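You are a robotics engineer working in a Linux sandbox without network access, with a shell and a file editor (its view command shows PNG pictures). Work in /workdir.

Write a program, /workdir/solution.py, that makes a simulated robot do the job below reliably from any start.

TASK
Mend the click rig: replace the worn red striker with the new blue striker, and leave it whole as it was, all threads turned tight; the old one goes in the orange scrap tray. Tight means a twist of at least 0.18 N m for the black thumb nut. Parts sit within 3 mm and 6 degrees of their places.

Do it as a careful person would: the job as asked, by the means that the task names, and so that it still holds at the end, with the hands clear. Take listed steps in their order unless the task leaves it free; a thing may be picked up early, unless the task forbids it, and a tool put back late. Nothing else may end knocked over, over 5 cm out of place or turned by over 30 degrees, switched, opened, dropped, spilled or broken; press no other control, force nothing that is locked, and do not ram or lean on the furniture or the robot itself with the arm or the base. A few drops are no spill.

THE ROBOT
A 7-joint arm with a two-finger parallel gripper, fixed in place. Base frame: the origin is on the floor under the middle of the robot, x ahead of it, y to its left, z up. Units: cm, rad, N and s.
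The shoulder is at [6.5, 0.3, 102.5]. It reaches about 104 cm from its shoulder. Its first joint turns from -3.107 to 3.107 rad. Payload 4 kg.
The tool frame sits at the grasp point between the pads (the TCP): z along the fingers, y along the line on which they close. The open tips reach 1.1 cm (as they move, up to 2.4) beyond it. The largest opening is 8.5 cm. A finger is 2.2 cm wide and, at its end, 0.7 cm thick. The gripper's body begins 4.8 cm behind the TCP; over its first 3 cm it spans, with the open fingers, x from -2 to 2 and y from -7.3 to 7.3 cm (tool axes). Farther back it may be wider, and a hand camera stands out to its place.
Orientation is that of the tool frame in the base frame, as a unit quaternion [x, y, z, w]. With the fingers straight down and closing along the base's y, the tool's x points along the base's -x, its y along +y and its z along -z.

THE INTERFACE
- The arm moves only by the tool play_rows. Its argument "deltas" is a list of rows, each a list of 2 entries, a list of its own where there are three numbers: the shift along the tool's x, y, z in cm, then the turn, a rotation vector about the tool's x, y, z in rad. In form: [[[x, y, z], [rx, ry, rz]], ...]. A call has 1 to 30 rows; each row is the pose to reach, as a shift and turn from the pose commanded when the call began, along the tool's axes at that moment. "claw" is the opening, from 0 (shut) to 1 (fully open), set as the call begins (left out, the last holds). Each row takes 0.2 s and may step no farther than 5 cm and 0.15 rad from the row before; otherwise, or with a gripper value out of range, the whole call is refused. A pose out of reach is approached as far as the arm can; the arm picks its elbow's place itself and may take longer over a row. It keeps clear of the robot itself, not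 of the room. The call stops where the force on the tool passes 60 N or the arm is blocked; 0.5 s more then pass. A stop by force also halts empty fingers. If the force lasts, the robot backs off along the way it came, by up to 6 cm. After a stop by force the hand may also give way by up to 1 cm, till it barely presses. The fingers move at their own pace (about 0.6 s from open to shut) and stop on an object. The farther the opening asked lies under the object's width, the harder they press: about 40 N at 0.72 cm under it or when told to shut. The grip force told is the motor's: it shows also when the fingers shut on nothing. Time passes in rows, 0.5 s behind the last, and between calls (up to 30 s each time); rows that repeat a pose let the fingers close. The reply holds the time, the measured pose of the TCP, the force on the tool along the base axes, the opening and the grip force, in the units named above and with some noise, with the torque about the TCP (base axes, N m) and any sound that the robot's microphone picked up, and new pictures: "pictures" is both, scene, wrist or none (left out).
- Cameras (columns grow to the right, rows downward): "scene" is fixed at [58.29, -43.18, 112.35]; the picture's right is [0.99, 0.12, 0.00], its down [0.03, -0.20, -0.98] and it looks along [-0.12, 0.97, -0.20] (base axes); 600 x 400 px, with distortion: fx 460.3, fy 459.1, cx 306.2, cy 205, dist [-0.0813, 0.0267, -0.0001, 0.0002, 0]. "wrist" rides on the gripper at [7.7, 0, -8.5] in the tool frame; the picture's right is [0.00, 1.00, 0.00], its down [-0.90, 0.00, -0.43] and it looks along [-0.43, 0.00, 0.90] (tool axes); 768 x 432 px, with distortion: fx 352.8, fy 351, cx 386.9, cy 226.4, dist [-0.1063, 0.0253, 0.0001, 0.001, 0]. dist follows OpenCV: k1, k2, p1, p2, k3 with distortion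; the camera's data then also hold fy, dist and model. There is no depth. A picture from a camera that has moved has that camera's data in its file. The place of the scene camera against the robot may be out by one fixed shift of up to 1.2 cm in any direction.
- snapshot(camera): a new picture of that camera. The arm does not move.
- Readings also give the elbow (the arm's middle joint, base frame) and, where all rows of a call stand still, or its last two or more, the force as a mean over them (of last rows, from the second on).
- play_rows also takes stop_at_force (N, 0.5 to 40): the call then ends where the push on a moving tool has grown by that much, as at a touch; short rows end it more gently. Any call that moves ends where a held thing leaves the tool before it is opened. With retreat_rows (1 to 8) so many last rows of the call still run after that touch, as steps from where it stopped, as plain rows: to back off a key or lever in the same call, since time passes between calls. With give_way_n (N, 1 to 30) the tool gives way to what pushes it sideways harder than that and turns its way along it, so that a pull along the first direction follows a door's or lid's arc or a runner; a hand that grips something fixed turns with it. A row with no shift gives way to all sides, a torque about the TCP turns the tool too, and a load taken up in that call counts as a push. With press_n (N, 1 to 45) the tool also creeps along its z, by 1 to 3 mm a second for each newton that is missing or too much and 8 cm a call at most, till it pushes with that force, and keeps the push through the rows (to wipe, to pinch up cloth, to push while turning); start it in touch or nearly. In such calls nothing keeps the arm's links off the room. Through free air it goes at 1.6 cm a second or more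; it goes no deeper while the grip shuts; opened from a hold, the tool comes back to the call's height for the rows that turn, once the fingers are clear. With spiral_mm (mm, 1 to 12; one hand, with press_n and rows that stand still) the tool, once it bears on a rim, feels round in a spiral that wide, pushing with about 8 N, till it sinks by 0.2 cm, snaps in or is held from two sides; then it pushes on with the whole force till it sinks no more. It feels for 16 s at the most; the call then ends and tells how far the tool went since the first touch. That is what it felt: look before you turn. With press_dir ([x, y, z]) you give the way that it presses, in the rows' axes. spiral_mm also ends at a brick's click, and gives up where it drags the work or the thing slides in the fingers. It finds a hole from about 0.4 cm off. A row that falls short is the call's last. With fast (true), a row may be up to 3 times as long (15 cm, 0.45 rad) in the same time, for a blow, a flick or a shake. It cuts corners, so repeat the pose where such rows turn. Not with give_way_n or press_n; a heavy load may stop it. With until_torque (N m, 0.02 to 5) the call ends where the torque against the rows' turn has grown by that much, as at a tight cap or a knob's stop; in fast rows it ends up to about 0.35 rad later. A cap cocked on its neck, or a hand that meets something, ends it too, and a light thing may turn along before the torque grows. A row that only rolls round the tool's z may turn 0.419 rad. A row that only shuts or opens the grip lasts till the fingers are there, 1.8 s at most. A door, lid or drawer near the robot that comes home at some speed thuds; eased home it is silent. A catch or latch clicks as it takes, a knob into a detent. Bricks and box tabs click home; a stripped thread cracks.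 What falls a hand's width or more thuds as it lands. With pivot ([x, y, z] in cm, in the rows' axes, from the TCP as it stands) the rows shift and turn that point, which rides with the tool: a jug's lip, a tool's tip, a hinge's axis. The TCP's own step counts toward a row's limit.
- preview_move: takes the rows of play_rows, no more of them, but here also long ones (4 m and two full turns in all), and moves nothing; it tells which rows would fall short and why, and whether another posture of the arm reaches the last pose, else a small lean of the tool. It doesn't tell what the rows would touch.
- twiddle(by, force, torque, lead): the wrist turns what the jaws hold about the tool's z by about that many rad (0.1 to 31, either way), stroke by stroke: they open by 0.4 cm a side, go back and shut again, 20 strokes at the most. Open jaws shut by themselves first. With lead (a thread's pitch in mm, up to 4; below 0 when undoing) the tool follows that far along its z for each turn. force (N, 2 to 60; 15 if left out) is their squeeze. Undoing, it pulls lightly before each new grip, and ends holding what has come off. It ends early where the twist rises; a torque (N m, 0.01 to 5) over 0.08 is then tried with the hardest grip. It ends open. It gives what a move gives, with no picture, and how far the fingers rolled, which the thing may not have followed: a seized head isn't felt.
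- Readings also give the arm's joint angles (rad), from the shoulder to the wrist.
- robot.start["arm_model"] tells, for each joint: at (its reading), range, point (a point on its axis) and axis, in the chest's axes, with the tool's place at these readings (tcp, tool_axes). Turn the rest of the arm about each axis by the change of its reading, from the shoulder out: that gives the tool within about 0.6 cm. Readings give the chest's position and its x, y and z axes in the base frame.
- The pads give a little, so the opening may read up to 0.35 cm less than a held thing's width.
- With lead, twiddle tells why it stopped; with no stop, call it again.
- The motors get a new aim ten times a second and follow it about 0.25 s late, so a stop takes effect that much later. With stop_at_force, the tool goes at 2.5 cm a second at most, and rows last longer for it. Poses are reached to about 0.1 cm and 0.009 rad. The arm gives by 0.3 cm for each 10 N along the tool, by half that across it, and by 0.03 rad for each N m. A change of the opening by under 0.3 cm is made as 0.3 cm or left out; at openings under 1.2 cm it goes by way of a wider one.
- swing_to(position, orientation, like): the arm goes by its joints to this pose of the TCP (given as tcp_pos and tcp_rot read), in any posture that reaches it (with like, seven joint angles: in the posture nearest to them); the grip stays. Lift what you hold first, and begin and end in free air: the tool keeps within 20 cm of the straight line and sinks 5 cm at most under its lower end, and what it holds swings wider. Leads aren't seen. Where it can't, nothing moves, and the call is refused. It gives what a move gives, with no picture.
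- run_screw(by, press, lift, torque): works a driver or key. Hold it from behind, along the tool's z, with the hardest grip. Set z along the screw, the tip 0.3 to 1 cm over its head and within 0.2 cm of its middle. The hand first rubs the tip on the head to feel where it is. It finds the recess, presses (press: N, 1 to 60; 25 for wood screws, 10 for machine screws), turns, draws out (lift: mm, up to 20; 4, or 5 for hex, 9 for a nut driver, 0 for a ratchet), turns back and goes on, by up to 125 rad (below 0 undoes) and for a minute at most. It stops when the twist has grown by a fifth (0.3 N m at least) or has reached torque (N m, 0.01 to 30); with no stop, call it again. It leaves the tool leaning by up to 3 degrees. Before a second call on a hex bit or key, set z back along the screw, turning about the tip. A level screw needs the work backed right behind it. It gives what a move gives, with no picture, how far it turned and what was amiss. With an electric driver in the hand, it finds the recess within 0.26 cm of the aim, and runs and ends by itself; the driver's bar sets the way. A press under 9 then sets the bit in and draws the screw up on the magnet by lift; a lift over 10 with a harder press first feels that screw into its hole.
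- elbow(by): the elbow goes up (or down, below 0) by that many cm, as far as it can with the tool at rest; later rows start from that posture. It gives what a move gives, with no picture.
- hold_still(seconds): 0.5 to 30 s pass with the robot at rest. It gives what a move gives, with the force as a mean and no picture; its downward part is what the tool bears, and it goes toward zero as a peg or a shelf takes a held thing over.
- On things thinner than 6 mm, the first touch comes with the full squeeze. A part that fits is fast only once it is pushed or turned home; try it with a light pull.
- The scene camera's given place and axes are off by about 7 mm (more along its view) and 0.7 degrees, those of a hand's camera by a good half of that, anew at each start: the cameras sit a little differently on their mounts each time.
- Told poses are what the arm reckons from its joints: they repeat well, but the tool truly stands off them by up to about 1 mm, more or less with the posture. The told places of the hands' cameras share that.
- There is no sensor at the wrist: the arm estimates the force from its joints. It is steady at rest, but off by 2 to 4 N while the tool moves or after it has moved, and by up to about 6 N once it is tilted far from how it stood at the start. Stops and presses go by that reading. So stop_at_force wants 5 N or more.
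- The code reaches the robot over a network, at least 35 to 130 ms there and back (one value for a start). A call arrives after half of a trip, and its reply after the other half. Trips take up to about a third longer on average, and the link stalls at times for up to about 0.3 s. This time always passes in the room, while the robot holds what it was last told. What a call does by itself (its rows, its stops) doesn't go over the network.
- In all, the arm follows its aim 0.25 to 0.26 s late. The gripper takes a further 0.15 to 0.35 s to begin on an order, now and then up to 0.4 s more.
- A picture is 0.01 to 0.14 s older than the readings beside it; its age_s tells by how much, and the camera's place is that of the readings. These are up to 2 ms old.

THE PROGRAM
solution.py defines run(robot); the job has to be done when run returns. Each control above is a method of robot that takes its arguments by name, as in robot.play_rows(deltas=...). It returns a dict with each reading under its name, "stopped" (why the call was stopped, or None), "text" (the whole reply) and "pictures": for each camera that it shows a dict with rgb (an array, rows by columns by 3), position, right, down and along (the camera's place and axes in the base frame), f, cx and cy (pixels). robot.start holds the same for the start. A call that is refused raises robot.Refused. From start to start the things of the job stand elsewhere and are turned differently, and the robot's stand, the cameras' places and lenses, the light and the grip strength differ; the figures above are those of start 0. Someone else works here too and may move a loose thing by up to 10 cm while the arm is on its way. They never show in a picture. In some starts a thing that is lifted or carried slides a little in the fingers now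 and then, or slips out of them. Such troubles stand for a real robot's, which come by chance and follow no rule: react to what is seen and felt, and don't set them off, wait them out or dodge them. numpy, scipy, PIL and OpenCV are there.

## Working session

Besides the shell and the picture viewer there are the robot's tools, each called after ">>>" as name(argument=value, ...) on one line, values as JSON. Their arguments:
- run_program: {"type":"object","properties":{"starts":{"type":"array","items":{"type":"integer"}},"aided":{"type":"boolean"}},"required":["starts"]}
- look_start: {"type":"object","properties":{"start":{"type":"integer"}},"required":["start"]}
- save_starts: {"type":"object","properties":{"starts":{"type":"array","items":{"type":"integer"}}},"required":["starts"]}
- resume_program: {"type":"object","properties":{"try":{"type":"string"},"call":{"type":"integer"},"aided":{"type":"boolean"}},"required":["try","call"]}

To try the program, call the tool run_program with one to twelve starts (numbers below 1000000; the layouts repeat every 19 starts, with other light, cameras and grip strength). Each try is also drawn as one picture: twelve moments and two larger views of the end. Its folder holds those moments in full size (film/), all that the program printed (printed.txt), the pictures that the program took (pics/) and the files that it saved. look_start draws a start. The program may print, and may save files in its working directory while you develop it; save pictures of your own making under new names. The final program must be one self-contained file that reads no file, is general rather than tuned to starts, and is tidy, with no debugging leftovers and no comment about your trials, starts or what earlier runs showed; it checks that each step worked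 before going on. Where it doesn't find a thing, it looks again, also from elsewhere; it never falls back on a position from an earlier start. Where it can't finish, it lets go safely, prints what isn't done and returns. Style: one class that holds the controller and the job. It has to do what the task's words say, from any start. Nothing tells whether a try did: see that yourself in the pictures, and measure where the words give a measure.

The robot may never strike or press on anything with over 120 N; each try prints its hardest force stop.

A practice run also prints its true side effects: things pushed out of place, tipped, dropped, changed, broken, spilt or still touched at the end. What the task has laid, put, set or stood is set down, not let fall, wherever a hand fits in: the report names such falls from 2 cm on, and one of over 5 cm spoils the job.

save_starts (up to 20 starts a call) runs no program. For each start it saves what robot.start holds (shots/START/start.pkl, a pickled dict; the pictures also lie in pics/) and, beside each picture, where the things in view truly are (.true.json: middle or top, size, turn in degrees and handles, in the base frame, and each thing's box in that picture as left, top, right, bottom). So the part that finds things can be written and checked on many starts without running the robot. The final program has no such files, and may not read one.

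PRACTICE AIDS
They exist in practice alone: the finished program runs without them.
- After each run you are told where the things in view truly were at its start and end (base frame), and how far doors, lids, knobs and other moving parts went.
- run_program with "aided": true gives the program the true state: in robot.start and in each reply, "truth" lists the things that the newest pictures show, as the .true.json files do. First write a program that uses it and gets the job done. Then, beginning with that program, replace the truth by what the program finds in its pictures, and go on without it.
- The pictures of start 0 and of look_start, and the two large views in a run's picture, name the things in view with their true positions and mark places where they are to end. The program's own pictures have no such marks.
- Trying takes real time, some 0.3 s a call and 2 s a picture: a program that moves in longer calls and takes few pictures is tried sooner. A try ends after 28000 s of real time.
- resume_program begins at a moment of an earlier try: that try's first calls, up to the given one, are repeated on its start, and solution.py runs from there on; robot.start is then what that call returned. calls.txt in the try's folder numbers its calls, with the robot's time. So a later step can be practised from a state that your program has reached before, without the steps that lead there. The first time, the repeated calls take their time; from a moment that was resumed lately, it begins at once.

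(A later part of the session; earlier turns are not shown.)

```bash
cd /workdir && sed -n 470,900p solution.py
```

```text
    balls = [(x, side * (half + 0.35 + 0.15 * back), tip - 0.35 - back, 0.35)
             for x in (-0.75, 0, 0.75) for side in (-1, 1) for back in (0, 0.7, 1.4, 2.1, 2.8)]
    balls += [(x, side * (half + y), z, 1.2) for x in (-0.7, 0.7) for side in (-1, 1)
              for y, z in ((1.3, -2.6), (1.8, -4.5), (2.6, -6.5))]
    balls += [(0, 0, -7, 2.3), (-4.3, 0, -8.7, 2.0), (8, 0, -9.2, 2.0), (5.5, 0, -10.5, 1.2)]
    return np.array(balls + [(0, 0, -z, 4.3 if z < 18 else 5.5) for z in (11.5, 15, 20, 25, 31)])


def gap(points, pose, bounds):
    """Distances of points from a box, below zero inside it."""
    local = carry(inv(pose), points)
    out = np.maximum(bounds[0] - local, local - bounds[1])
    return np.linalg.norm(np.maximum(out, 0), axis=1) + np.minimum(out.max(1), 0)


def clear_heights(poses, balls, boxes):
    """The least height of each tool pose at which its balls pass all boxes 2 cm aside or 1 cm above."""
    points, radii = np.array([carry(pose, balls[:, :3]) for pose in poses]), balls[:, 3]
    flat, lifts = points.reshape(-1, 3).copy(), []
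    for pose, bounds in boxes:
        levels = carry(pose, box(*np.transpose(bounds)))[:, 2]
        flat[:, 2] = levels.mean()
        near = gap(flat, pose, bounds).reshape(len(poses), -1) < radii + 2
        lifts.append(np.where(near, levels.max() + 1 + radii - points[..., 2], -np.inf).max(1))
    return np.array(poses)[:, 2, 3] + np.max(lifts, axis=0)


WORK_PLACE = np.array([(-45, -28, 0), (45, 20, 0)])
CLUTTER = np.array([(-90, -90, 0), (90, 90, 2.5)])
PLATE = np.array([(-12, -5.5, -1), (12, 13.5, 1)])
STAND = np.array([(-1.2, -1.2, -SPARE_Z), (1.2, 1.2, 2.2)])

# Boxes in the rig's frame that the hand keeps out of.
FIXTURES = [np.array(corners, float) for corners in (
    [(-90, -90, -9), (90, 90, 0)],          # table
    [(-90, 17, 0), (90, 90, 27)],           # instruction card
    [(-90, -3, 0), (-50, 90, 27)],          # next work place
    PLATE,
    [(-3.5, -3, 0), (3.5, 10, 5)],          # mouse
    [(-10.2, -1.3, 0), (10.2, 1.3, 6.3)],   # guide
    *([(x - r, -r, 0), (x + r, r, top)]     # posts and their studs
      for x in (-STUD_X, STUD_X) for r, top in ((0.8, BLOCK_Z), (0.4, RIG_TOP))))]

ARM_SPAN, WRIST_BACK, FULL_OPENING, PAD = 72.0, 31.0, 8.5, 0.7
THREAD_PITCH, NUT_TORQUE, NUT_ENTERED = 1.25, 0.4, 0.8

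# The two tilts of the tool, a quarter turn apart, at which the hand still clears the table.
CAMERA_UP, CAMERA_DOWN = 0.9, 0.9 - np.pi / 2

# Sideways shifts with which a part is offered to its seat: three spirals from the middle, each wider than the last.
PROBES = [carry(spin(2.4 * k + count), (0.06 * np.sqrt(k), 0, 0)) for count in (7, 12, 20) for k in range(count)]

# Where else a held part is sought in the fingers: shifts along the tool's x and z, and a pitch.
SLIDES = [(0, 0.6, 0), (0, 0, 0.1), (0, 0, -0.1), (0.7, 0, 0), (-0.7, 0, 0), (0, 0, 0.3), (0, 0, -0.3)]


class RigMender:
    """Moves the arm and does the job. InterruptedError ends one attempt at a step; RuntimeError ends the job."""

    def __init__(self, robot):
        self.robot = robot
        self.arm = robot.start['arm_model']
        self.chest = np.eye(4)
        self.chest[:3, :3] = np.array(robot.start['chest axes'], float).T
        self.chest[:3, 3] = robot.start['chest position']
        self.shoulder = carry(self.chest, self.arm['point'][1])
        self.read(robot.start)
        self.aim = self.tool
        self.mount = np.eye(4)
        self.rig = self.held = self.grip = self.overview = None

        fallen = lying(KNOB + COLLAR[1:], 1.355, 1.3), upturned(COLLAR + KNOB, 1.58)
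        self.nuts = [new_part(f'{side} thumb nut', NUT, 'black', 2.8, 4.4, 0.35, 1.6, fallen=fallen)
                     for side in ('left', 'right')]
        self.bar = new_part('clamp bar', BAR, 'yellow', 2.4, 4.0, 0.13, 2.2, offset=2.0, fallen=[propped(BAR)])
        self.block = new_part('coil block', BLOCK, 'white', 3.2, 5.0, 0.7, 4.8, offset=2.0, fallen=[propped(BLOCK)])
        self.buffer, self.good_buffer = (
            new_part(name, BUFFER, 'orange', 1.6, 3.4, 0.25, 0.9, squeeze=0.8, fallen=[lying(BUFFER[1:], 0.79, 0.9)])
            for name in ('buffer', 'other buffer'))
        self.worn, self.spare, self.good = (
            new_part(f'{name} striker', striker_shape(colour), colour, 1.6, 3.4, 3.6, 2.2,
                     fallen=[lying(lying_striker_shape(colour), 0.77, 4.3)])
            for name, colour in (('worn', 'red'), ('new', 'blue'), ('other', 'blue')))
        self.tray = new_part('scrap tray', TRAY, 'orange')
        self.parts = self.nuts + [self.bar, self.block, self.buffer, self.good_buffer,
                                  self.worn, self.spare, self.good, self.tray]

    # ------------------------------------------------------------ the arm

    def read(self, reply):
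        self.tool = frame(reply['tcp_pos'], Rotation.from_quat(reply['tcp_rot']).as_rotvec())
        self.width, self.joints = reply['width'], reply['joint angles']
        self.stopped = reply.get('stopped') or ''

    def follow_load(self):
        """Keep the held part's pose up to date, and notice when it has gone."""
        part = self.held
        if part:
            part.pose = self.tool @ self.grip
            if 'left the tool' in self.stopped or self.width < part.width - 0.65:
                self.held = None
                raise InterruptedError(f'the {part.name} slipped out of the fingers')

    def held_upright(self):
        """Whether the held part's top is towards the palm."""
        return self.grip[2, 2] < -0.85

    def forward(self, joints):
        T = np.eye(4)
        T[:3, :3], T[:3, 3] = np.array(self.arm['tool_axes']).T, self.arm['tcp']
        for k in reversed(range(7)):
            turn = frame(self.arm['point'][k], np.array(self.arm['axis'][k]) * (joints[k] - self.arm['at'][k]))
            T = turn @ frame(-np.array(self.arm['point'][k])) @ T
        return self.chest @ T

    def wrist_from_shoulder(self, goal):
        return carry(goal, (0, 0, -WRIST_BACK)) - self.shoulder

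    def posture(self, goal):
        """Joint angles for a tool pose, elbow up and away from all limits, or None."""
        wrist = self.wrist_from_shoulder(goal)
        if np.linalg.norm(wrist) > ARM_SPAN + 0.9:
            return None
        bearing = np.arctan2(wrist[1], wrist[0])

        def misfit(joints):
            T = self.forward(joints)
            return np.r_[T[:3, 3] - goal[:3, 3], 30 * rotvec(T @ inv(goal)), 3 * joints[2]]

        solved = least_squares(misfit, (bearing, 0.6, 0, 1.3, 0, 1.2, wrap(heading(goal) - bearing)), method='lm')
        low, high = np.array(self.arm['range']).T
        fits = solved.cost < 0.01 and np.all((solved.x > low + 0.08) & (solved.x < high - 0.08)) and solved.x[5] > 0.3
        return solved.x if fits else None

    def within_reach(self, goal):
        """The pose, drawn level towards the shoulder as far as the arm needs."""
        wrist = self.wrist_from_shoulder(goal)
        room = np.sqrt(max(ARM_SPAN ** 2 - wrist[2] ** 2, 0)) / np.hypot(*wrist[:2])
        return moved(goal, np.r_[wrist[:2] * min(room - 1, 0), 0])

    def line(self, goal, step=3.0, rest=1, **options):
        """Go straight to a pose; tell whether the tool got there unhindered."""
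        while True:
            way = inv(self.aim) @ goal
            shift, turn = way[:3, 3], rotvec(way)
            count = int(np.ceil(max(np.linalg.norm(shift) / step, np.linalg.norm(turn) / 0.12, 1)))
            shares = [k / count for k in range(1, min(count, 30 - rest) + 1)]
            shares += [1.0] * rest if shares[-1] == 1 else []
            rows = [[(shift * share).tolist(), (turn * share).tolist()] for share in shares]
            self.read(self.robot.play_rows(deltas=rows, **options))
            share = shares[-1]
            if "row's line" in self.stopped:
                share = (inv(self.aim) @ self.tool)[:3, 3] @ shift / max(shift @ shift, 1e-9)
            self.aim = self.aim @ frame(shift * share, turn * share)
            if apart(self.aim, self.tool) > 0.6 or 'measured one' in self.stopped:
                self.aim = self.tool
            self.follow_load()
            if self.stopped or share == 1:
                return not self.stopped

    def must_go(self, goal, **options):
        if not self.line(goal, **options):
            raise InterruptedError('the arm met something on its way')

    def swing(self, goal):
        """Go to a pose by the joints; tell whether the arm had a way there."""
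        joints = self.posture(goal)
        if joints is None:
            return False
        try:
            self.read(self.robot.swing_to(position=goal[:3, 3].tolist(), like=joints.tolist(),
                                          orientation=Rotation.from_matrix(goal[:3, :3]).as_quat().tolist()))
        except self.robot.Refused:
            return False
        self.aim = self.tool if self.stopped else goal
        self.follow_load()
        if self.stopped:
            raise InterruptedError('the arm met something on its way')
        return True

    def over(self, goal):
        """The pose above this one at which hand and load pass over the rig."""
        hang = 3.5 if not self.held else max(3.5, np.linalg.norm(self.grip[:3, 3]))
        return self.within_reach(raised(goal, max(self.rig[2, 3] + RIG_TOP + hang + 3 - goal[2, 3], 0)))

    def cross_to(self, goal):
        """Rise and swing over a pose, if need be by way of an upright hand; tell whether the arm had a way."""
        above = self.over(self.aim)
        if above[2, 3] > self.aim[2, 3] + 0.3:
            self.must_go(above, rest=0)
        above = self.over(goal)
        detours = self.within_reach(frame(above[:3, 3], (0, 0, heading(above))) @ DOWN), self.lookout(0, -10, height=28)
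        return self.swing(above) or any(self.swing(detour) and self.swing(above) for detour in detours)

    def low_way(self, goal, lane):
        """Tool poses, a row apart, from over this pose to over another, as low as hand and load can pass.

        The way has one hump with sloping sides. Its middle half keeps in front of the lane, a y in the rig's frame.
        """
        shares, turn = np.linspace(0, 1, 41), rotvec(inv(self.aim) @ goal)

        def poses(track):
            return [moved(self.aim @ frame(turn=turn * share), place - self.aim[:3, 3]) for *place, share in track]

        track = np.c_[np.linspace(self.aim[:3, 3], goal[:3, 3], len(shares)), shares]
        behind = np.maximum(carry(inv(self.rig), track[:, :3])[:, 1] - lane, 0)
        track[:, :3] -= np.outer(behind * ramp(np.abs(shares - 0.5), 0.5, 0.25), self.rig[:3, 1])
        load = carry(self.grip, box(*np.linspace(*self.held.bounds, 5).T))
        balls = np.r_[hand_balls(self.width), np.c_[load, np.zeros(len(load))]]
        heights = clear_heights(poses(track), balls, self.obstacles(self.held) + [(self.rig, CLUTTER)])
        heights[[0, -1]] = np.maximum(heights[[0, -1]], track[[0, -1], 2])
        heights = np.minimum(np.maximum.accumulate(heights), np.maximum.accumulate(heights[::-1])[::-1])
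        run = np.r_[0, np.cumsum(np.linalg.norm(np.diff(track[:, :2], axis=0), axis=1))]
        track[:, 2] = (heights - 2.5 * np.abs(run[:, None] - run)).max(1)
        steps = np.diff(track, axis=0)
        rows = np.maximum(np.linalg.norm(steps[:, :3], axis=1) / 2, steps[:, 3] * np.linalg.norm(turn) / 0.12)
        rows = np.r_[0, np.cumsum(rows)]
        marks = np.linspace(0, rows[-1], int(rows[-1]) + 2)
        return poses(np.transpose([np.interp(marks, rows, column) for column in track.T]))

    def glide(self, goal):
        """Carry the held part low to a pose, straight or round the rig's front; tell whether the arm got there."""
        way = min((self.low_way(goal, lane) for lane in (np.inf, -7.5)),
                  key=lambda way: sum(pose[2, 3] - self.rig[2, 3] for pose in way))
        if apart(way[0], self.aim) > 0.3:
            self.must_go(way[0], step=2.0, rest=0)
        rows = [[(inv(self.aim) @ pose)[:3, 3].tolist(), rotvec(inv(self.aim) @ pose).tolist()] for pose in way[1:]]
        if len(rows) >= 30 or 'would fall short' in self.robot.preview_move(deltas=rows):
            return False
        self.read(self.robot.play_rows(deltas=rows + rows[-1:]))
        self.aim = self.tool if self.stopped else way[-1]
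        self.follow_load()
        return not self.stopped and (apart(goal, self.aim) < 0.01 or self.line(goal, step=2.0))

    def travel(self, goal):
        """Go to a pose: with a load by a low way if there is one, else up, across and down."""
        if self.held and (np.allclose(goal, self.aim, atol=0.01) or self.glide(goal)):
            return
        if not self.cross_to(goal):
            raise InterruptedError('the arm has no way to a pose')
        if apart(goal, self.aim) > 0.01:
            self.must_go(goal, step=2.0)
        else:
            self.read(self.robot.hold_still(seconds=0.5))

    def jaws(self, width):
        self.line(self.aim, rest=0, claw=width / FULL_OPENING)

    def feel(self, goal, force=6, step=0.2):
        """Creep towards a pose; tell whether something was touched on the way."""
        return not self.line(goal, step=step, rest=0, stop_at_force=force)

    def twiddle(self, angle, **options):
        """Turn a nut along its thread; give how far the fingers rolled.

        If earlier strokes have left the elbow swung far out, the open hand first comes down on the nut anew.
        """
        if abs(self.joints[2]) > 1.3 and self.width > 3.5:
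            goal = frame(self.aim[:3, 3], (0, 0, heading(self.rig))) @ DOWN
            self.travel(raised(goal, 3))
            self.must_go(goal, step=0.4, stop_at_force=10)
        reply = self.robot.twiddle(by=angle, lead=np.copysign(THREAD_PITCH, angle), force=30, **options)
        self.read(reply)
        self.aim = self.tool
        if self.width < 1:
            raise InterruptedError('the nut is not between the fingers')
        return reply['fingers rolled']

    # ------------------------------------------------------------ room for the hand

    def known(self, *but):
        """The things whose poses are known, but for these."""
        return [part for part in self.parts if part.pose is not None and not any(part is other for other in but)]

    def obstacles(self, *but):
        boxes = [(self.rig, bounds) for bounds in FIXTURES] + [(part.pose, part.bounds) for part in self.known(*but)]
        return boxes + ([] if self.spare.socket is None else [(self.spare.socket, STAND)])

    def ranked(self, options, opening, boxes, lift):
        """Of (cost, tool pose) options, those that the arm can reach and rise from, the roomiest first."""
        balls, free = hand_balls(opening), []
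        for cost, goal in options:
            points = carry(goal, balls[:, :3])
            room = np.array([(gap(points, pose, bounds) - balls[:, 3]).min() for pose, bounds in boxes])
            if room.min() > -0.15:
                free.append((cost + (np.maximum(1 - room, 0) ** 2).sum(), len(free), goal))
        for _, _, goal in sorted(free):
            if all(self.posture(pose) is not None for pose in (goal, raised(goal, lift), self.over(goal))):
                yield goal

    def twist(self, goal):
        """The cost of turning the camera away from along the rig, and of a long roll of the wrist with a load."""
        wrist = self.wrist_from_shoulder(goal)
        roll = abs(wrap(heading(goal) - np.arctan2(wrist[1], wrist[0])) - self.joints[6]) if self.held else 0
        return 0.15 * abs(wrap(heading(goal) - heading(self.rig))) + 0.2 * max(roll - 1, 0)

    def plan_grip(self, part, pose):
        """The tool's pose for taking a part that rests at this pose, or None."""
        rest, stance = resting(part, pose)
        goals = [(cost, stance @ hold_on(part, rest, *hold)) for cost, *hold in holds(part, rest)]
        options = [(cost + self.twist(goal), goal) for cost, goal in goals]
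        return next(self.ranked(options, part.opening, self.obstacles(part), max(part.hover, part.draw + 1)), None)

    def plan_place(self, part, stance, rest):
        """The held part's pose as it rests at a stance, a round one turned so that the hand has room; or None.

        Leaning fingers may touch down a little before the part. One that is not yet standing is
        laid so that a leaning hand can take it again.
        """
        early = 0.0 if self.held_upright() else 0.5
        goals = [raised(stance, early) @ spin(yaw) @ rest.at @ spin(turn) @ inv(self.grip)
                 for yaw in (YAWS[:1] if part.long else YAWS) for turn in rest.turns]
        options = [(self.twist(goal), goal) for goal in goals]
        for goal in self.ranked(options, part.opening, self.obstacles(part), part.draw + 1):
            pose = raised(goal, -early) @ self.grip
            if rest is part.rests[0]:
                return pose
            again = self.plan_grip(part, pose)
            if again is not None and again[2, 2] > -0.9:
                return pose
        return None

    def plan_scrap(self):
        """Tool poses that put the held striker's tip on the tray's floor while it leans far over or lies."""
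        options, leans = [], (0.7, 0.9, 1.05) if self.held_upright() else (np.pi / 2,)
        for yaw, lean, turn in product(YAWS, leans, (0, np.pi)):
            pose = self.tray.pose @ spin(yaw) @ frame((3, 0, TRAY_FLOOR + 0.25)) @ pitch(-lean) @ spin(turn)
            options.append((np.sin(yaw) ** 2 - 3 * lean, pose @ inv(self.grip)))
        return self.ranked(options, self.worn.opening, self.obstacles(self.worn, self.tray), 4)

    # ------------------------------------------------------------ seeing

    def look(self):
        view = make_view(self.robot.snapshot(camera='wrist')['pictures']['wrist'])
        view.eye = view.told @ self.mount
        view.hand = [carry(self.tool, solid) for solid in finger_solids(self.width)]
        return view

    def lookout(self, x, y, yaw=0.0, height=24.0):
        """A pose for looking down on the table, in the rig's frame."""
        return self.within_reach(self.rig @ frame((x, y, height), (0, 0, yaw)) @ DOWN)

    def blockers(self, part, pose, shape):
        """Solids that may stand between the camera and a part of this pose and shape."""
        top = max(carry(pose, solid)[:, 2].max() for solid, _ in shape) - self.rig[2, 3]
        studs = [carry(self.rig, drum(0.4 if top > BLOCK_Z else 0.8, (top, RIG_TOP), x)) for x in (-STUD_X, STUD_X)]
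        solids = [carry(other.pose, solid) for other in self.known(part, self.tray)
                  for solid, colour in other.shape if colour != 'hole']
        return (studs if top < RIG_TOP - 0.5 else []) + [
            solid for solid in solids if solid[:, 2].max() > self.rig[2, 3] + top - 0.3]

    def match(self, view, part, guess, shape, freedom, least=0.6):
        """The fit of a part's shape near a guess, if the picture bears it out."""
        found = fit([view], guess, shape, freedom, self.blockers(part, guess, shape), reaches=(12, 6, 3, 2.5))
        return found if found.match > least and found.count >= (40 if part.long else 10) else None

    def near_seat(self, part):
        if part.pose is None or part.home is None:
            return False
        x, y, z = (inv(part.home) @ part.pose)[:3, 3]
        return np.hypot(x, y) < 1.0 and z > -1

    def on_seat(self, view, part, height=0.0):
        """The part's pose, if the picture shows it about this high over its seat; its very home, if it is there."""
        shape = KNOB if part.shape is NUT else part.shape
        found = self.match(view, part, raised(part.home, height), shape, (0.03, 0.03, 0.4, 0, 0, 0))
        return found and (part.home if apart(found.pose, part.home) < 0.22 else found.pose)

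    def levels(self, part):
        """What a part may rest on: (pose, bounds, height of its top)."""
        boxes = [(self.rig, WORK_PLACE)]
        if part.home is not None:
            boxes += [(self.rig, PLATE)] + [(other.pose, other.bounds) for other in self.known(part) if other.long]
        return [(pose, bounds, pose[2, 3] + bounds[1][2]) for pose, bounds in boxes]

    def marks(self, view, part, size, height):
        """Place and heading of each patch of a part's colour and size at this height, or of each pair of its holes."""
        if part.colour == 'white':
            return [span(pair)[:2] for pair in hole_pairs(view, height, 2 * STUD_X)]
        found = [span(on_level(view, patch, height)) for patch in colour_patches(view, part.colour)]
        return [(place, yaw) for place, yaw, length in found if 0.6 * size[0] < length < 1.5 * np.linalg.norm(size)]

    def guesses(self, view, part, rest):
        """Rough stances for a part that rests this way: where it was last, and where the picture has marks of it."""
        was, last = (None, self.rig) if part.pose is None else resting(part, part.pose)
        body = next(solid for solid, colour in rest.shape if colour == part.colour)
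        size = np.ptp(np.concatenate([solid for solid, _ in rest.shape]), axis=0)
        size[0], turn = np.ptp(body[:, 0]), heading(last)
        if rest.kind == 'propped' and was:
            yield last
        for pose, bounds, level in self.levels(part):
            level += {'standing': part.foot, 'propped': 0.5}.get(rest.kind, 0)
            stances = [frame((*last[:2, 3], level), (0, 0, turn))] if was is rest and not self.near_seat(part) else []
            for place, yaw in self.marks(view, part, size, level + body[:, 2].mean()):
                yaws = [turn + wrap(yaw - turn, np.pi) if size[0] > 1.2 * size[1] else turn]
                stances += [frame(place, (0, 0, yaw)) @ frame(-body.mean(0))
                            for yaw in (yaw + YAWS[::3] if rest.kind == 'lying' else yaws)]
            for stance in stances:
                local = (inv(pose) @ stance)[:2, 3]
                if np.all((local > bounds[0][:2]) & (local < bounds[1][:2])):
                    yield stance

    def is_other(self, part, pose):
        """Whether a look-alike of the part is known to be at this pose."""
        middle = frame(np.mean(part.bounds, axis=0))
        return any(other.colour == part.colour and apart(other.pose @ middle, pose @ middle) < 1.5
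                   for other in self.known(part, self.tray))

    def sight(self, view, part):
        """A part's pose in this picture: on its seat, as it was last, or however else it is best borne out."""
        for height in np.arange(0, part.draw + 0.1, 0.8) if self.near_seat(part) else ():
            pose = self.on_seat(view, part, height)
            if pose is not None:
                return pose
        was, last = (part.rests[0], self.rig) if part.pose is None else resting(part, part.pose)
        best, most = None, -np.inf
        for rest in sorted(part.rests, key=lambda rest: rest is not was):
            guesses = sorted(self.guesses(view, part, rest), key=lambda guess: round(apart(guess, last), 2))
            for k, guess in enumerate(guesses[:32 if rest.kind == 'lying' else 8]):
                expected, fallen = rest is was and k == 0, rest is not part.rests[0]
                least = (0.45 if expected else 0.7) if fallen else 0.6
                found = self.match(view, part, guess, rest.shape, rest.freedom, least)
                if not found or (fallen and found.count < 13):
                    continue
                pose = found.pose @ rest.at
                if self.is_other(part, pose):
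                    continue
                if expected and found.match > 0.85:
                    return pose
                score = (2 * found.count - found.sought) * (0.7 if fallen and not expected else 1)
                if score > most:
```

```bash
cd /workdir && sed -n 900,1321p solution.py
```

```text
                if score > most:
                    best, most = pose, score
        return best

    def find(self, part):
        """Look for a part from above where it was last, then from all round the rig."""
        places = [(x, y) for y in (-17, -6, 6) for x in (-24, -8, 8, 24)]
        if part.pose is not None:
            x, y, _ = (inv(self.rig) @ part.pose)[:3, 3]
            places = [(x + 2, y), (x + 9, y - 5)] + sorted(places, key=lambda p: np.hypot(p[0] - x, p[1] - y))
        for k, (x, y) in enumerate(places):
            if not self.cross_to(self.lookout(x, y, height=24 if k == 0 else 29)):
                continue
            if k > 0 and not self.held:
                self.jaws(FULL_OPENING)
            self.read(self.robot.hold_still(seconds=0.5))
            self.overview = self.look()
            pose = self.sight(self.overview, part)
            if pose is not None:
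                part.pose = pose
                return
        raise RuntimeError(f'the {part.name} is nowhere to be seen')

    def see_grip(self):
        """Measure how the held part lies in the fingers; False if the picture shows it nowhere near as thought."""
        part, view = self.held, self.look()
        pads = frame((0, 0, finger_reach(part.width) - PAD))
        squash = np.diag([1, min(self.width / part.width, 1) if part.squeeze else 1, 1, 1])
        start, shape = self.tool @ pads, placed(squash @ inv(pads) @ self.grip, part.shape)
        blockers = self.blockers(part, start, shape)

        def measure(guess, sink=0.3, tip=0.05):
            freedom = (0.3, 0.03, sink, 0, tip, 0.01 * part.long)
            return fit([view], guess, shape, freedom, blockers, reaches=(14, 7, 3, 2.5))

        found, slid = measure(start, 0, 0), measure(start)
        if found.sought < 12:
            return True
        corners = np.concatenate([solid for solid, _ in shape])
        differs = np.linalg.norm(carry(slid.pose, corners) - carry(found.pose, corners), axis=1).max() > 0.25
        if (differs and found.sought > 25) or found.match < min(slid.match - 0.15, 0.7):
            found = slid
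        if found.match < 0.6:
            found = max((measure(start @ frame((x, 0, z)) @ pitch(tip)) for x, z, tip in SLIDES), key=lambda f: f.match)
            if found.match < 0.7:
                return False
        self.grip = squared(inv(self.tool) @ found.pose @ inv(pads) @ self.grip)
        part.pose = self.tool @ self.grip
        return True

    def find_rig(self):
        """The rig's rough pose from the scene camera, or else from the hand's camera as the arm looks around."""
        found = spot_rig(make_view(self.robot.start['pictures']['scene']))
        for bearing in (0, 0.8, -0.8, 1.6, -1.6):
            if not found and self.swing(moved(spin(bearing) @ frame((45, 0, 10)) @ DOWN, self.shoulder)):
                scene = make_view(self.robot.snapshot(camera='scene')['pictures']['scene'])
                found = spot_rig(scene) or spot_rig(self.look())
        if not found:
            raise RuntimeError('the rig is nowhere to be seen')
        self.rig = found.pose

    def touch_bar(self):
        """How much higher the clamp bar's top is felt than it was seen."""
        self.jaws(0)
        top, heights = self.rig @ frame((0, 0, BAR_TOP + finger_reach(0))) @ DOWN, []
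        self.must_go(raised(top, 3))
        for _ in range(4):
            if self.feel(raised(top, -3), 5):
                heights.append(self.tool[2, 3] - top[2, 3])
            self.must_go(raised(self.aim, 0.8))
            if len(heights) > 1 and abs(heights[-1] - heights[-2]) < 0.06:
                return np.mean(heights[-2:])
        raise InterruptedError('the clamp bar cannot be felt')

    def survey(self):
        """Fix the rig's pose and the camera's seat on the hand, from all round and by a touch on the bar."""
        self.mount, views = np.eye(4), []
        self.find_rig()
        for x, y, yaw, height in ((2, -12, 0, 36), (2, 0, 0, 29), (0, 1, np.pi / 2, 25), (-3, 0, np.pi, 25),
                                  (-7, 0, 0, 23), (11, 0, 0, 23), (3, 0, 0, 22.7)):
            if self.swing(self.lookout(x, y, yaw, height)):
                self.read(self.robot.hold_still(seconds=0.5))
                views.append(self.look())
            if 0 < len(views) <= 2:
                found = fit(views[-1:], self.rig, RIG, (3, 3, 3, 0, 0, 0.1), reaches=(64, 32, 16, 8, 4))
                found = found if found.match > 0.62 else spot_rig(views[-1])
                if not found and len(views) == 2:
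                    raise InterruptedError('the rig cannot be made out from close by')
                self.rig = found.pose if found else self.rig
        mount_freedom = (1, 1, 1, 0.02, 0.02, 0.02)
        found = fit(views, self.rig, RIG, (1, 1, 1, 0, 0, 0.05), (), mount_freedom, (48, 24, 12, 6, 3))
        if len(views) < 5 or found.match < 0.7:
            raise InterruptedError('the pictures of the rig do not agree')
        self.rig = found.pose
        error = self.touch_bar()
        self.rig = raised(self.rig, error)
        self.mount = inv(views[0].told) @ raised(views[0].told @ found.mount, error)
        for view in views:
            view.eye = view.told @ self.mount
        found = fit(views, self.rig, RIG, (1, 1, 0, 0, 0, 0.05), (), mount_freedom, (6, 3, 2.5))
        self.rig, self.mount = found.pose, self.mount @ found.mount
        for view in views:
            view.eye = view.told @ self.mount
        self.take_stock(views)

    def take_stock(self, views):
        """Note the places of the upper parts, and find the tray and the spare striker."""
        for part, place, spot in ((self.nuts[0], (-STUD_X, 0, NUT_Z), (-24, -11.5)),
                                  (self.nuts[1], (STUD_X, 0, NUT_Z), (18, -11.5)),
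                                  (self.bar, (0, 0, BAR_Z), (0, -18.5)), (self.block, (0, 0, BLOCK_Z), (0, -11.5))):
            part.pose = part.home = self.rig @ frame(place)
            part.spot = spot
        self.spare.foot = SPARE_Z
        for part in (self.tray, self.spare):
            part.pose = next((pose for pose in (self.sight(view, part) for view in views) if pose is not None), None)
            self.find(part)
        self.spare.socket = self.spare.pose

    def tell_strikers(self):
        """See which of the two strikers is the red one."""
        for y in (-10, -16, -6):
            self.travel(self.lookout(2, y))
            view = self.look()
            red = likeness(view.rgb, 'red')
            bodies = [carry(self.rig, drum(0.6, (STRIKER_Z + 2.4, STRIKER_Z + 5), x)) for x in (-STRIKER_X, STRIKER_X)]
            left, right = (red[covered(view, [body], 0)].mean() for body in bodies)
            if abs(left - right) > 0.2:
                break
        else:
            raise RuntimeError('no red striker is to be seen in the rig')
        side = -STRIKER_X if left > right else STRIKER_X
        for part, x, z in ((self.worn, side, STRIKER_Z), (self.buffer, side, BUFFER_Z),
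                           (self.good, -side, STRIKER_Z), (self.good_buffer, -side, BUFFER_Z)):
            part.pose = part.home = self.rig @ frame((x, 0, z))
        self.spare.home = self.worn.socket = self.worn.home
        self.buffer.spot = self.worn.spot = self.spare.spot = (-15, -11.5)

    def confirm(self, part):
        """Make sure that a part just let go sits in its place, if need be by a second look from higher up."""
        if self.on_seat(self.look(), part) is not part.home:
            self.find(part)
            if part.pose is not part.home:
                raise InterruptedError(f'the {part.name} does not sit right')
        part.pose = part.home

    def in_tray(self):
        """Whether the red striker is seen to lie in the tray."""
        self.find(self.tray)
        view = self.look()
        for patch in colour_patches(view, 'red'):
            middle, _, length = span(on_level(view, patch, self.rig[2, 3] + TRAY_FLOOR + 0.8))
            if length > 2 and gap(middle[None], self.tray.pose, self.tray.bounds)[0] < -0.3:
                return True
        return False

    # ------------------------------------------------------------ handling

    def reach_for(self, part):
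        """Bring the open jaws around a part, after a last look from close by."""
        self.jaws(part.opening)
        for _ in range(4):
            goal = self.plan_grip(part, part.pose)
            if goal is None:
                raise InterruptedError(f'there is no room to take the {part.name}')
            self.travel(raised(goal, part.hover))
            pose = self.sight(self.look(), part)
            if pose is None:
                raise InterruptedError(f'the {part.name} is no longer where it was seen')
            shift, part.pose = pose @ inv(part.pose), pose
            if apart(shift @ goal, goal) < 0.6 and np.linalg.norm(rotvec(shift)) < 0.15:
                goal = shift @ goal
                self.must_go(raised(goal, part.hover - 0.8), step=0.4, rest=0)
                if not self.line(goal, step=0.4, rest=2, stop_at_force=10) and apart(self.tool, goal) > 0.3:
                    raise InterruptedError(f'the fingers met something beside the {part.name}')
                return
        raise InterruptedError(f'the {part.name} does not keep still')

    def unscrew(self, nut):
        """Turn the nut between the jaws until it is off its thread and held; one that sits high may just lift off."""
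        if nut.pose[2, 3] - nut.home[2, 3] > NUT_ENTERED - 0.3:
            self.jaws(0)
            if not self.feel(raised(self.aim, 0.8), step=0.1):
                return
        options = {}
        for _ in range(7):
            self.twiddle(-31, **options)
            if 'come off' in self.stopped:
                return
            options = {'torque': 1.0} if self.stopped else {}

    def pick(self, part):
        """Take a part that has just been found, a nut off its thread, and draw it clear."""
        self.reach_for(part)
        grip, seated = inv(self.tool) @ part.pose, self.near_seat(part)
        if part.foot and part.pose[2, 2] > 0.9 and not seated:
            part.socket, seated = part.pose, True
        if part.shape is NUT and seated:
            self.unscrew(part)
        else:
            self.jaws(part.squeeze)
        if not -0.6 < self.width - part.width < 0.3:
            raise InterruptedError(f'the fingers missed the {part.name}')
        self.held, self.grip = part, squared(grip)
        part.pose = self.tool @ self.grip
        if part.long and not seated and not self.see_grip():
            self.held = None
            raise InterruptedError(f'the {part.name} is not between the fingers as it should be')
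        self.must_go(raised(self.aim, part.draw + 1 if seated else 1), step=0.3, rest=0, stop_at_force=20)

    def release(self):
        part, self.held = self.held, None
        self.jaws(part.opening)
        self.must_go(raised(self.aim, part.hover), step=0.8)

    def spots(self, part):
        """Places on the table in front of the rig, clear of all that is known, the handiest first."""
        low, high = part.bounds
        plan = box(np.linspace(low[0], high[0], 9), (low[1], high[1]), [0.5])
        boxes = self.obstacles(part)[1:]
        for x, y in sorted(product(range(-24, 25, 3), (-11.5, -15, -18.5)),
                           key=lambda p: np.hypot(p[0] - part.spot[0], p[1] - part.spot[1])):
            pose = self.rig @ frame((x, y, 0))
            if min(gap(carry(pose, plan), *entry).min() for entry in boxes) > 3.5:
                yield pose

    def looks_bare(self, part, spot, pose):
        """Whether a spot is bare: seen from just above, or before a long part was taken, as that hides too much."""
        low, high = part.bounds
        patch = carry(spot, box(np.arange(low[0] - 1.5, high[0] + 1.5, 0.3),
                                np.arange(low[1] - 2, high[1] + 2, 0.3), [0]))
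        if part.long:
            return is_bare(self.overview, patch, [])
        self.travel(raised(pose, 3.5) @ inv(self.grip))
        return is_bare(self.look(), patch, [carry(part.pose, solid) for solid, _ in part.shape])

    def free_place(self, part):
        """A pose on the table for the held part, as upright as the grip allows, and seen to be bare if possible."""
        poses = []
        for rest in part.rests if part.socket is None else part.rests[1:]:
            for spot in self.spots(part):
                pose = self.plan_place(part, spot, rest)
                if pose is not None and len(poses) < 12:
                    poses.append(pose)
                    if self.looks_bare(part, spot, pose):
                        return pose
            if poses:
                return poses[0]
        raise InterruptedError(f'there is no free place for the {part.name}')

    def park(self, part):
        """Set the held part down in its socket, or on the table."""
        if part.socket is not None and self.plan_place(part, part.socket, part.rests[0]) is not None:
            self.seat(part, part.socket, part.draw)
        else:
            pose = self.free_place(part)
            self.travel(raised(pose, 3.5) @ inv(self.grip))
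            self.see_grip()
            self.must_go(raised(pose, 1.5) @ inv(self.grip), step=0.4, rest=0, stop_at_force=10)
            if not self.feel(raised(pose, -1.5) @ inv(self.grip)):
                raise InterruptedError(f'the table is not felt under the {part.name}')
            part.pose = pose
        self.release()

    def seat(self, part, place, depth):
        """Lower the held part into or onto its seat; where it meets a rim, lift it a little and try close by.

        The last rim of a long part is the step on the studs. A harder push is only given well below that.
        """
        pose = self.plan_place(part, place, part.rests[0])
        if pose is None:
            raise InterruptedError(f'there is no room to seat the {part.name}')
        rim = self.rig[2, 3] + BAR_TOP - pose[2, 3] if part.long else depth
        slack, start = min(0.45 * rim, 1.0), depth + 0.6

        def height():
            return part.pose[2, 3] - pose[2, 3]

        self.travel(raised(pose, depth + 2.5) @ inv(self.grip))
        for shift in PROBES:
            if not self.see_grip():
                raise InterruptedError(f'the {part.name} has shifted in the fingers')
            goal = moved(pose, shift) @ inv(self.grip)
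            self.line(raised(goal, start), step=0.4, rest=2, stop_at_force=10)
            self.feel(raised(goal, -0.7), step=0.1)
            if 0.3 < height() < rim - 0.6:
                self.feel(raised(goal, -0.7), 12)
            if height() < slack and self.see_grip() and -0.45 < height() < slack:
                return
            if height() < 0:
                break
            start = max(height(), rim) + 0.4
            self.must_go(raised(self.aim, start - height()), step=0.4, rest=0)
        raise InterruptedError(f'the {part.name} would not go on its seat')

    def regroup(self):
        """Get the hand empty and clear."""
        if self.held:
            try:
                self.line(raised(self.aim, 2), step=0.5, stop_at_force=20)
                self.park(self.held)
            except InterruptedError as trouble:
                print(f'while setting down: {trouble}')
        if not self.held:
            self.jaws(max(self.width, 3.4))
            self.line(raised(self.aim, 2), step=0.5, stop_at_force=20)

    def attempt(self, step, *arguments):
        """Do a step, starting it anew after a slip, a miss or a part that has been moved."""
        for _ in range(6):
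            try:
                return step(*arguments)
            except InterruptedError as trouble:
                print(f'trying again: {trouble}')
                self.regroup()
        raise RuntimeError('the same step went wrong again and again')

    # ------------------------------------------------------------ the job

    def take(self, part):
        if self.held is not part:
            self.find(part)
            self.pick(part)

    def fetch(self, part):
        """Take a part from above; one that has fallen over is first stood up, a quarter turn at a time."""
        for _ in range(6):
            self.take(part)
            if self.held_upright():
                return
            self.park(part)
        raise InterruptedError(f'the {part.name} cannot be stood up')

    def take_off(self, part):
        self.take(part)
        self.park(part)

    def put_on(self, part):
        self.fetch(part)
        self.seat(part, part.home, part.draw)
        self.release()
        self.confirm(part)

    def screw_on(self, nut):
        """Start a nut on its stud and turn it until the twist holds, with the fingers no longer rolling."""
        self.fetch(nut)
        self.seat(nut, raised(nut.home, NUT_ENTERED), nut.draw - NUT_ENTERED)
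        self.held = None
        for _ in range(7):
            if self.twiddle(31, torque=NUT_TORQUE) < 0.3 and 'torque asked' in self.stopped:
                break
        else:
            raise InterruptedError(f'the {nut.name} does not tighten')
        self.must_go(raised(self.aim, 3.5), step=0.8)
        self.confirm(nut)

    def lay_in_tray(self):
        """Lower the held striker until it touches the tray's floor; tell whether the tray was still there."""
        self.see_grip()
        goal = next((goal for goal in self.plan_scrap() if self.glide(raised(goal, 4)) or self.cross_to(goal)), None)
        if goal is None:
            raise InterruptedError('there is no room to reach into the tray')
        self.must_go(raised(goal, 4), step=2.0)
        found = self.match(self.look(), self.tray, self.tray.pose, TRAY, self.tray.rests[0].freedom)
        if not found or apart(found.pose, self.tray.pose) > 0.8:
            self.find(self.tray)
            return False
        self.must_go(raised(goal, 1.5), step=0.4, rest=0, stop_at_force=10)
        self.feel(raised(goal, -0.3), 5)
        return True

    def scrap(self, striker):
        """Lay the striker in the tray, unless it has come to lie there at an earlier attempt."""
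        if self.held or not self.in_tray():
            self.take(striker)
            if not any(self.lay_in_tray() for _ in range(4)):
                raise InterruptedError('the tray does not keep still')
            self.release()
            if not self.in_tray():
                raise InterruptedError('the worn striker is not in the tray')
        striker.pose = None

    def steps(self):
        """The job, step by step: (words, method, arguments)."""
        upper = self.nuts + [self.bar, self.block]
        return ([('find the rig, the tray and the new striker', self.survey, ())]
                + [(f'take off the {part.name}', self.take_off, (part,)) for part in upper]
                + [('tell the worn striker from the good one', self.tell_strikers, ()),
                   ('take off the buffer', self.take_off, (self.buffer,)),
                   ('lay the worn striker in the tray', self.scrap, (self.worn,))]
                + [(f'put on the {part.name}', self.put_on, (part,))
                   for part in (self.spare, self.buffer, self.block, self.bar)]
                + [(f'tighten the {nut.name}', self.screw_on, (nut,)) for nut in self.nuts])

    def withdraw(self):
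        """End with the hand empty and well above the rig; a part that cannot be parked is set down by feel."""
        try:
            if self.held:
                self.regroup()
            if self.held:
                self.cross_to(self.lookout(*self.held.spot))
                self.feel(raised(self.aim, self.rig[2, 3] - self.aim[2, 3]), 8, step=0.5)
                self.release()
            if self.rig is not None:
                self.cross_to(self.lookout(0, -10, height=28))
        except (InterruptedError, RuntimeError) as trouble:
            print(f'could not withdraw: {trouble}')

    def mend(self):
        left = self.steps()
        try:
            while left:
                self.attempt(left[0][1], *left[0][2])
                left.pop(0)
        except (RuntimeError, self.robot.Refused) as trouble:
            print(f'stopped: {trouble}. Not done: ' + '; '.join(words for words, _, _ in left))
        self.withdraw()
        if not left:
            print('the rig is mended and the worn striker lies in the tray')


def run(robot):
    RigMender(robot).mend()
```

```bash
cd /workdir && cp solution.py dev/final_023.py && md5sum solution.py && grep -n -i -E "open\(|pickle|imwrite|truth|debug|trace|start [0-9]" solution.py
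```

```text
5edabeccdeba42334a2737e1fea85b4c  solution.py
```

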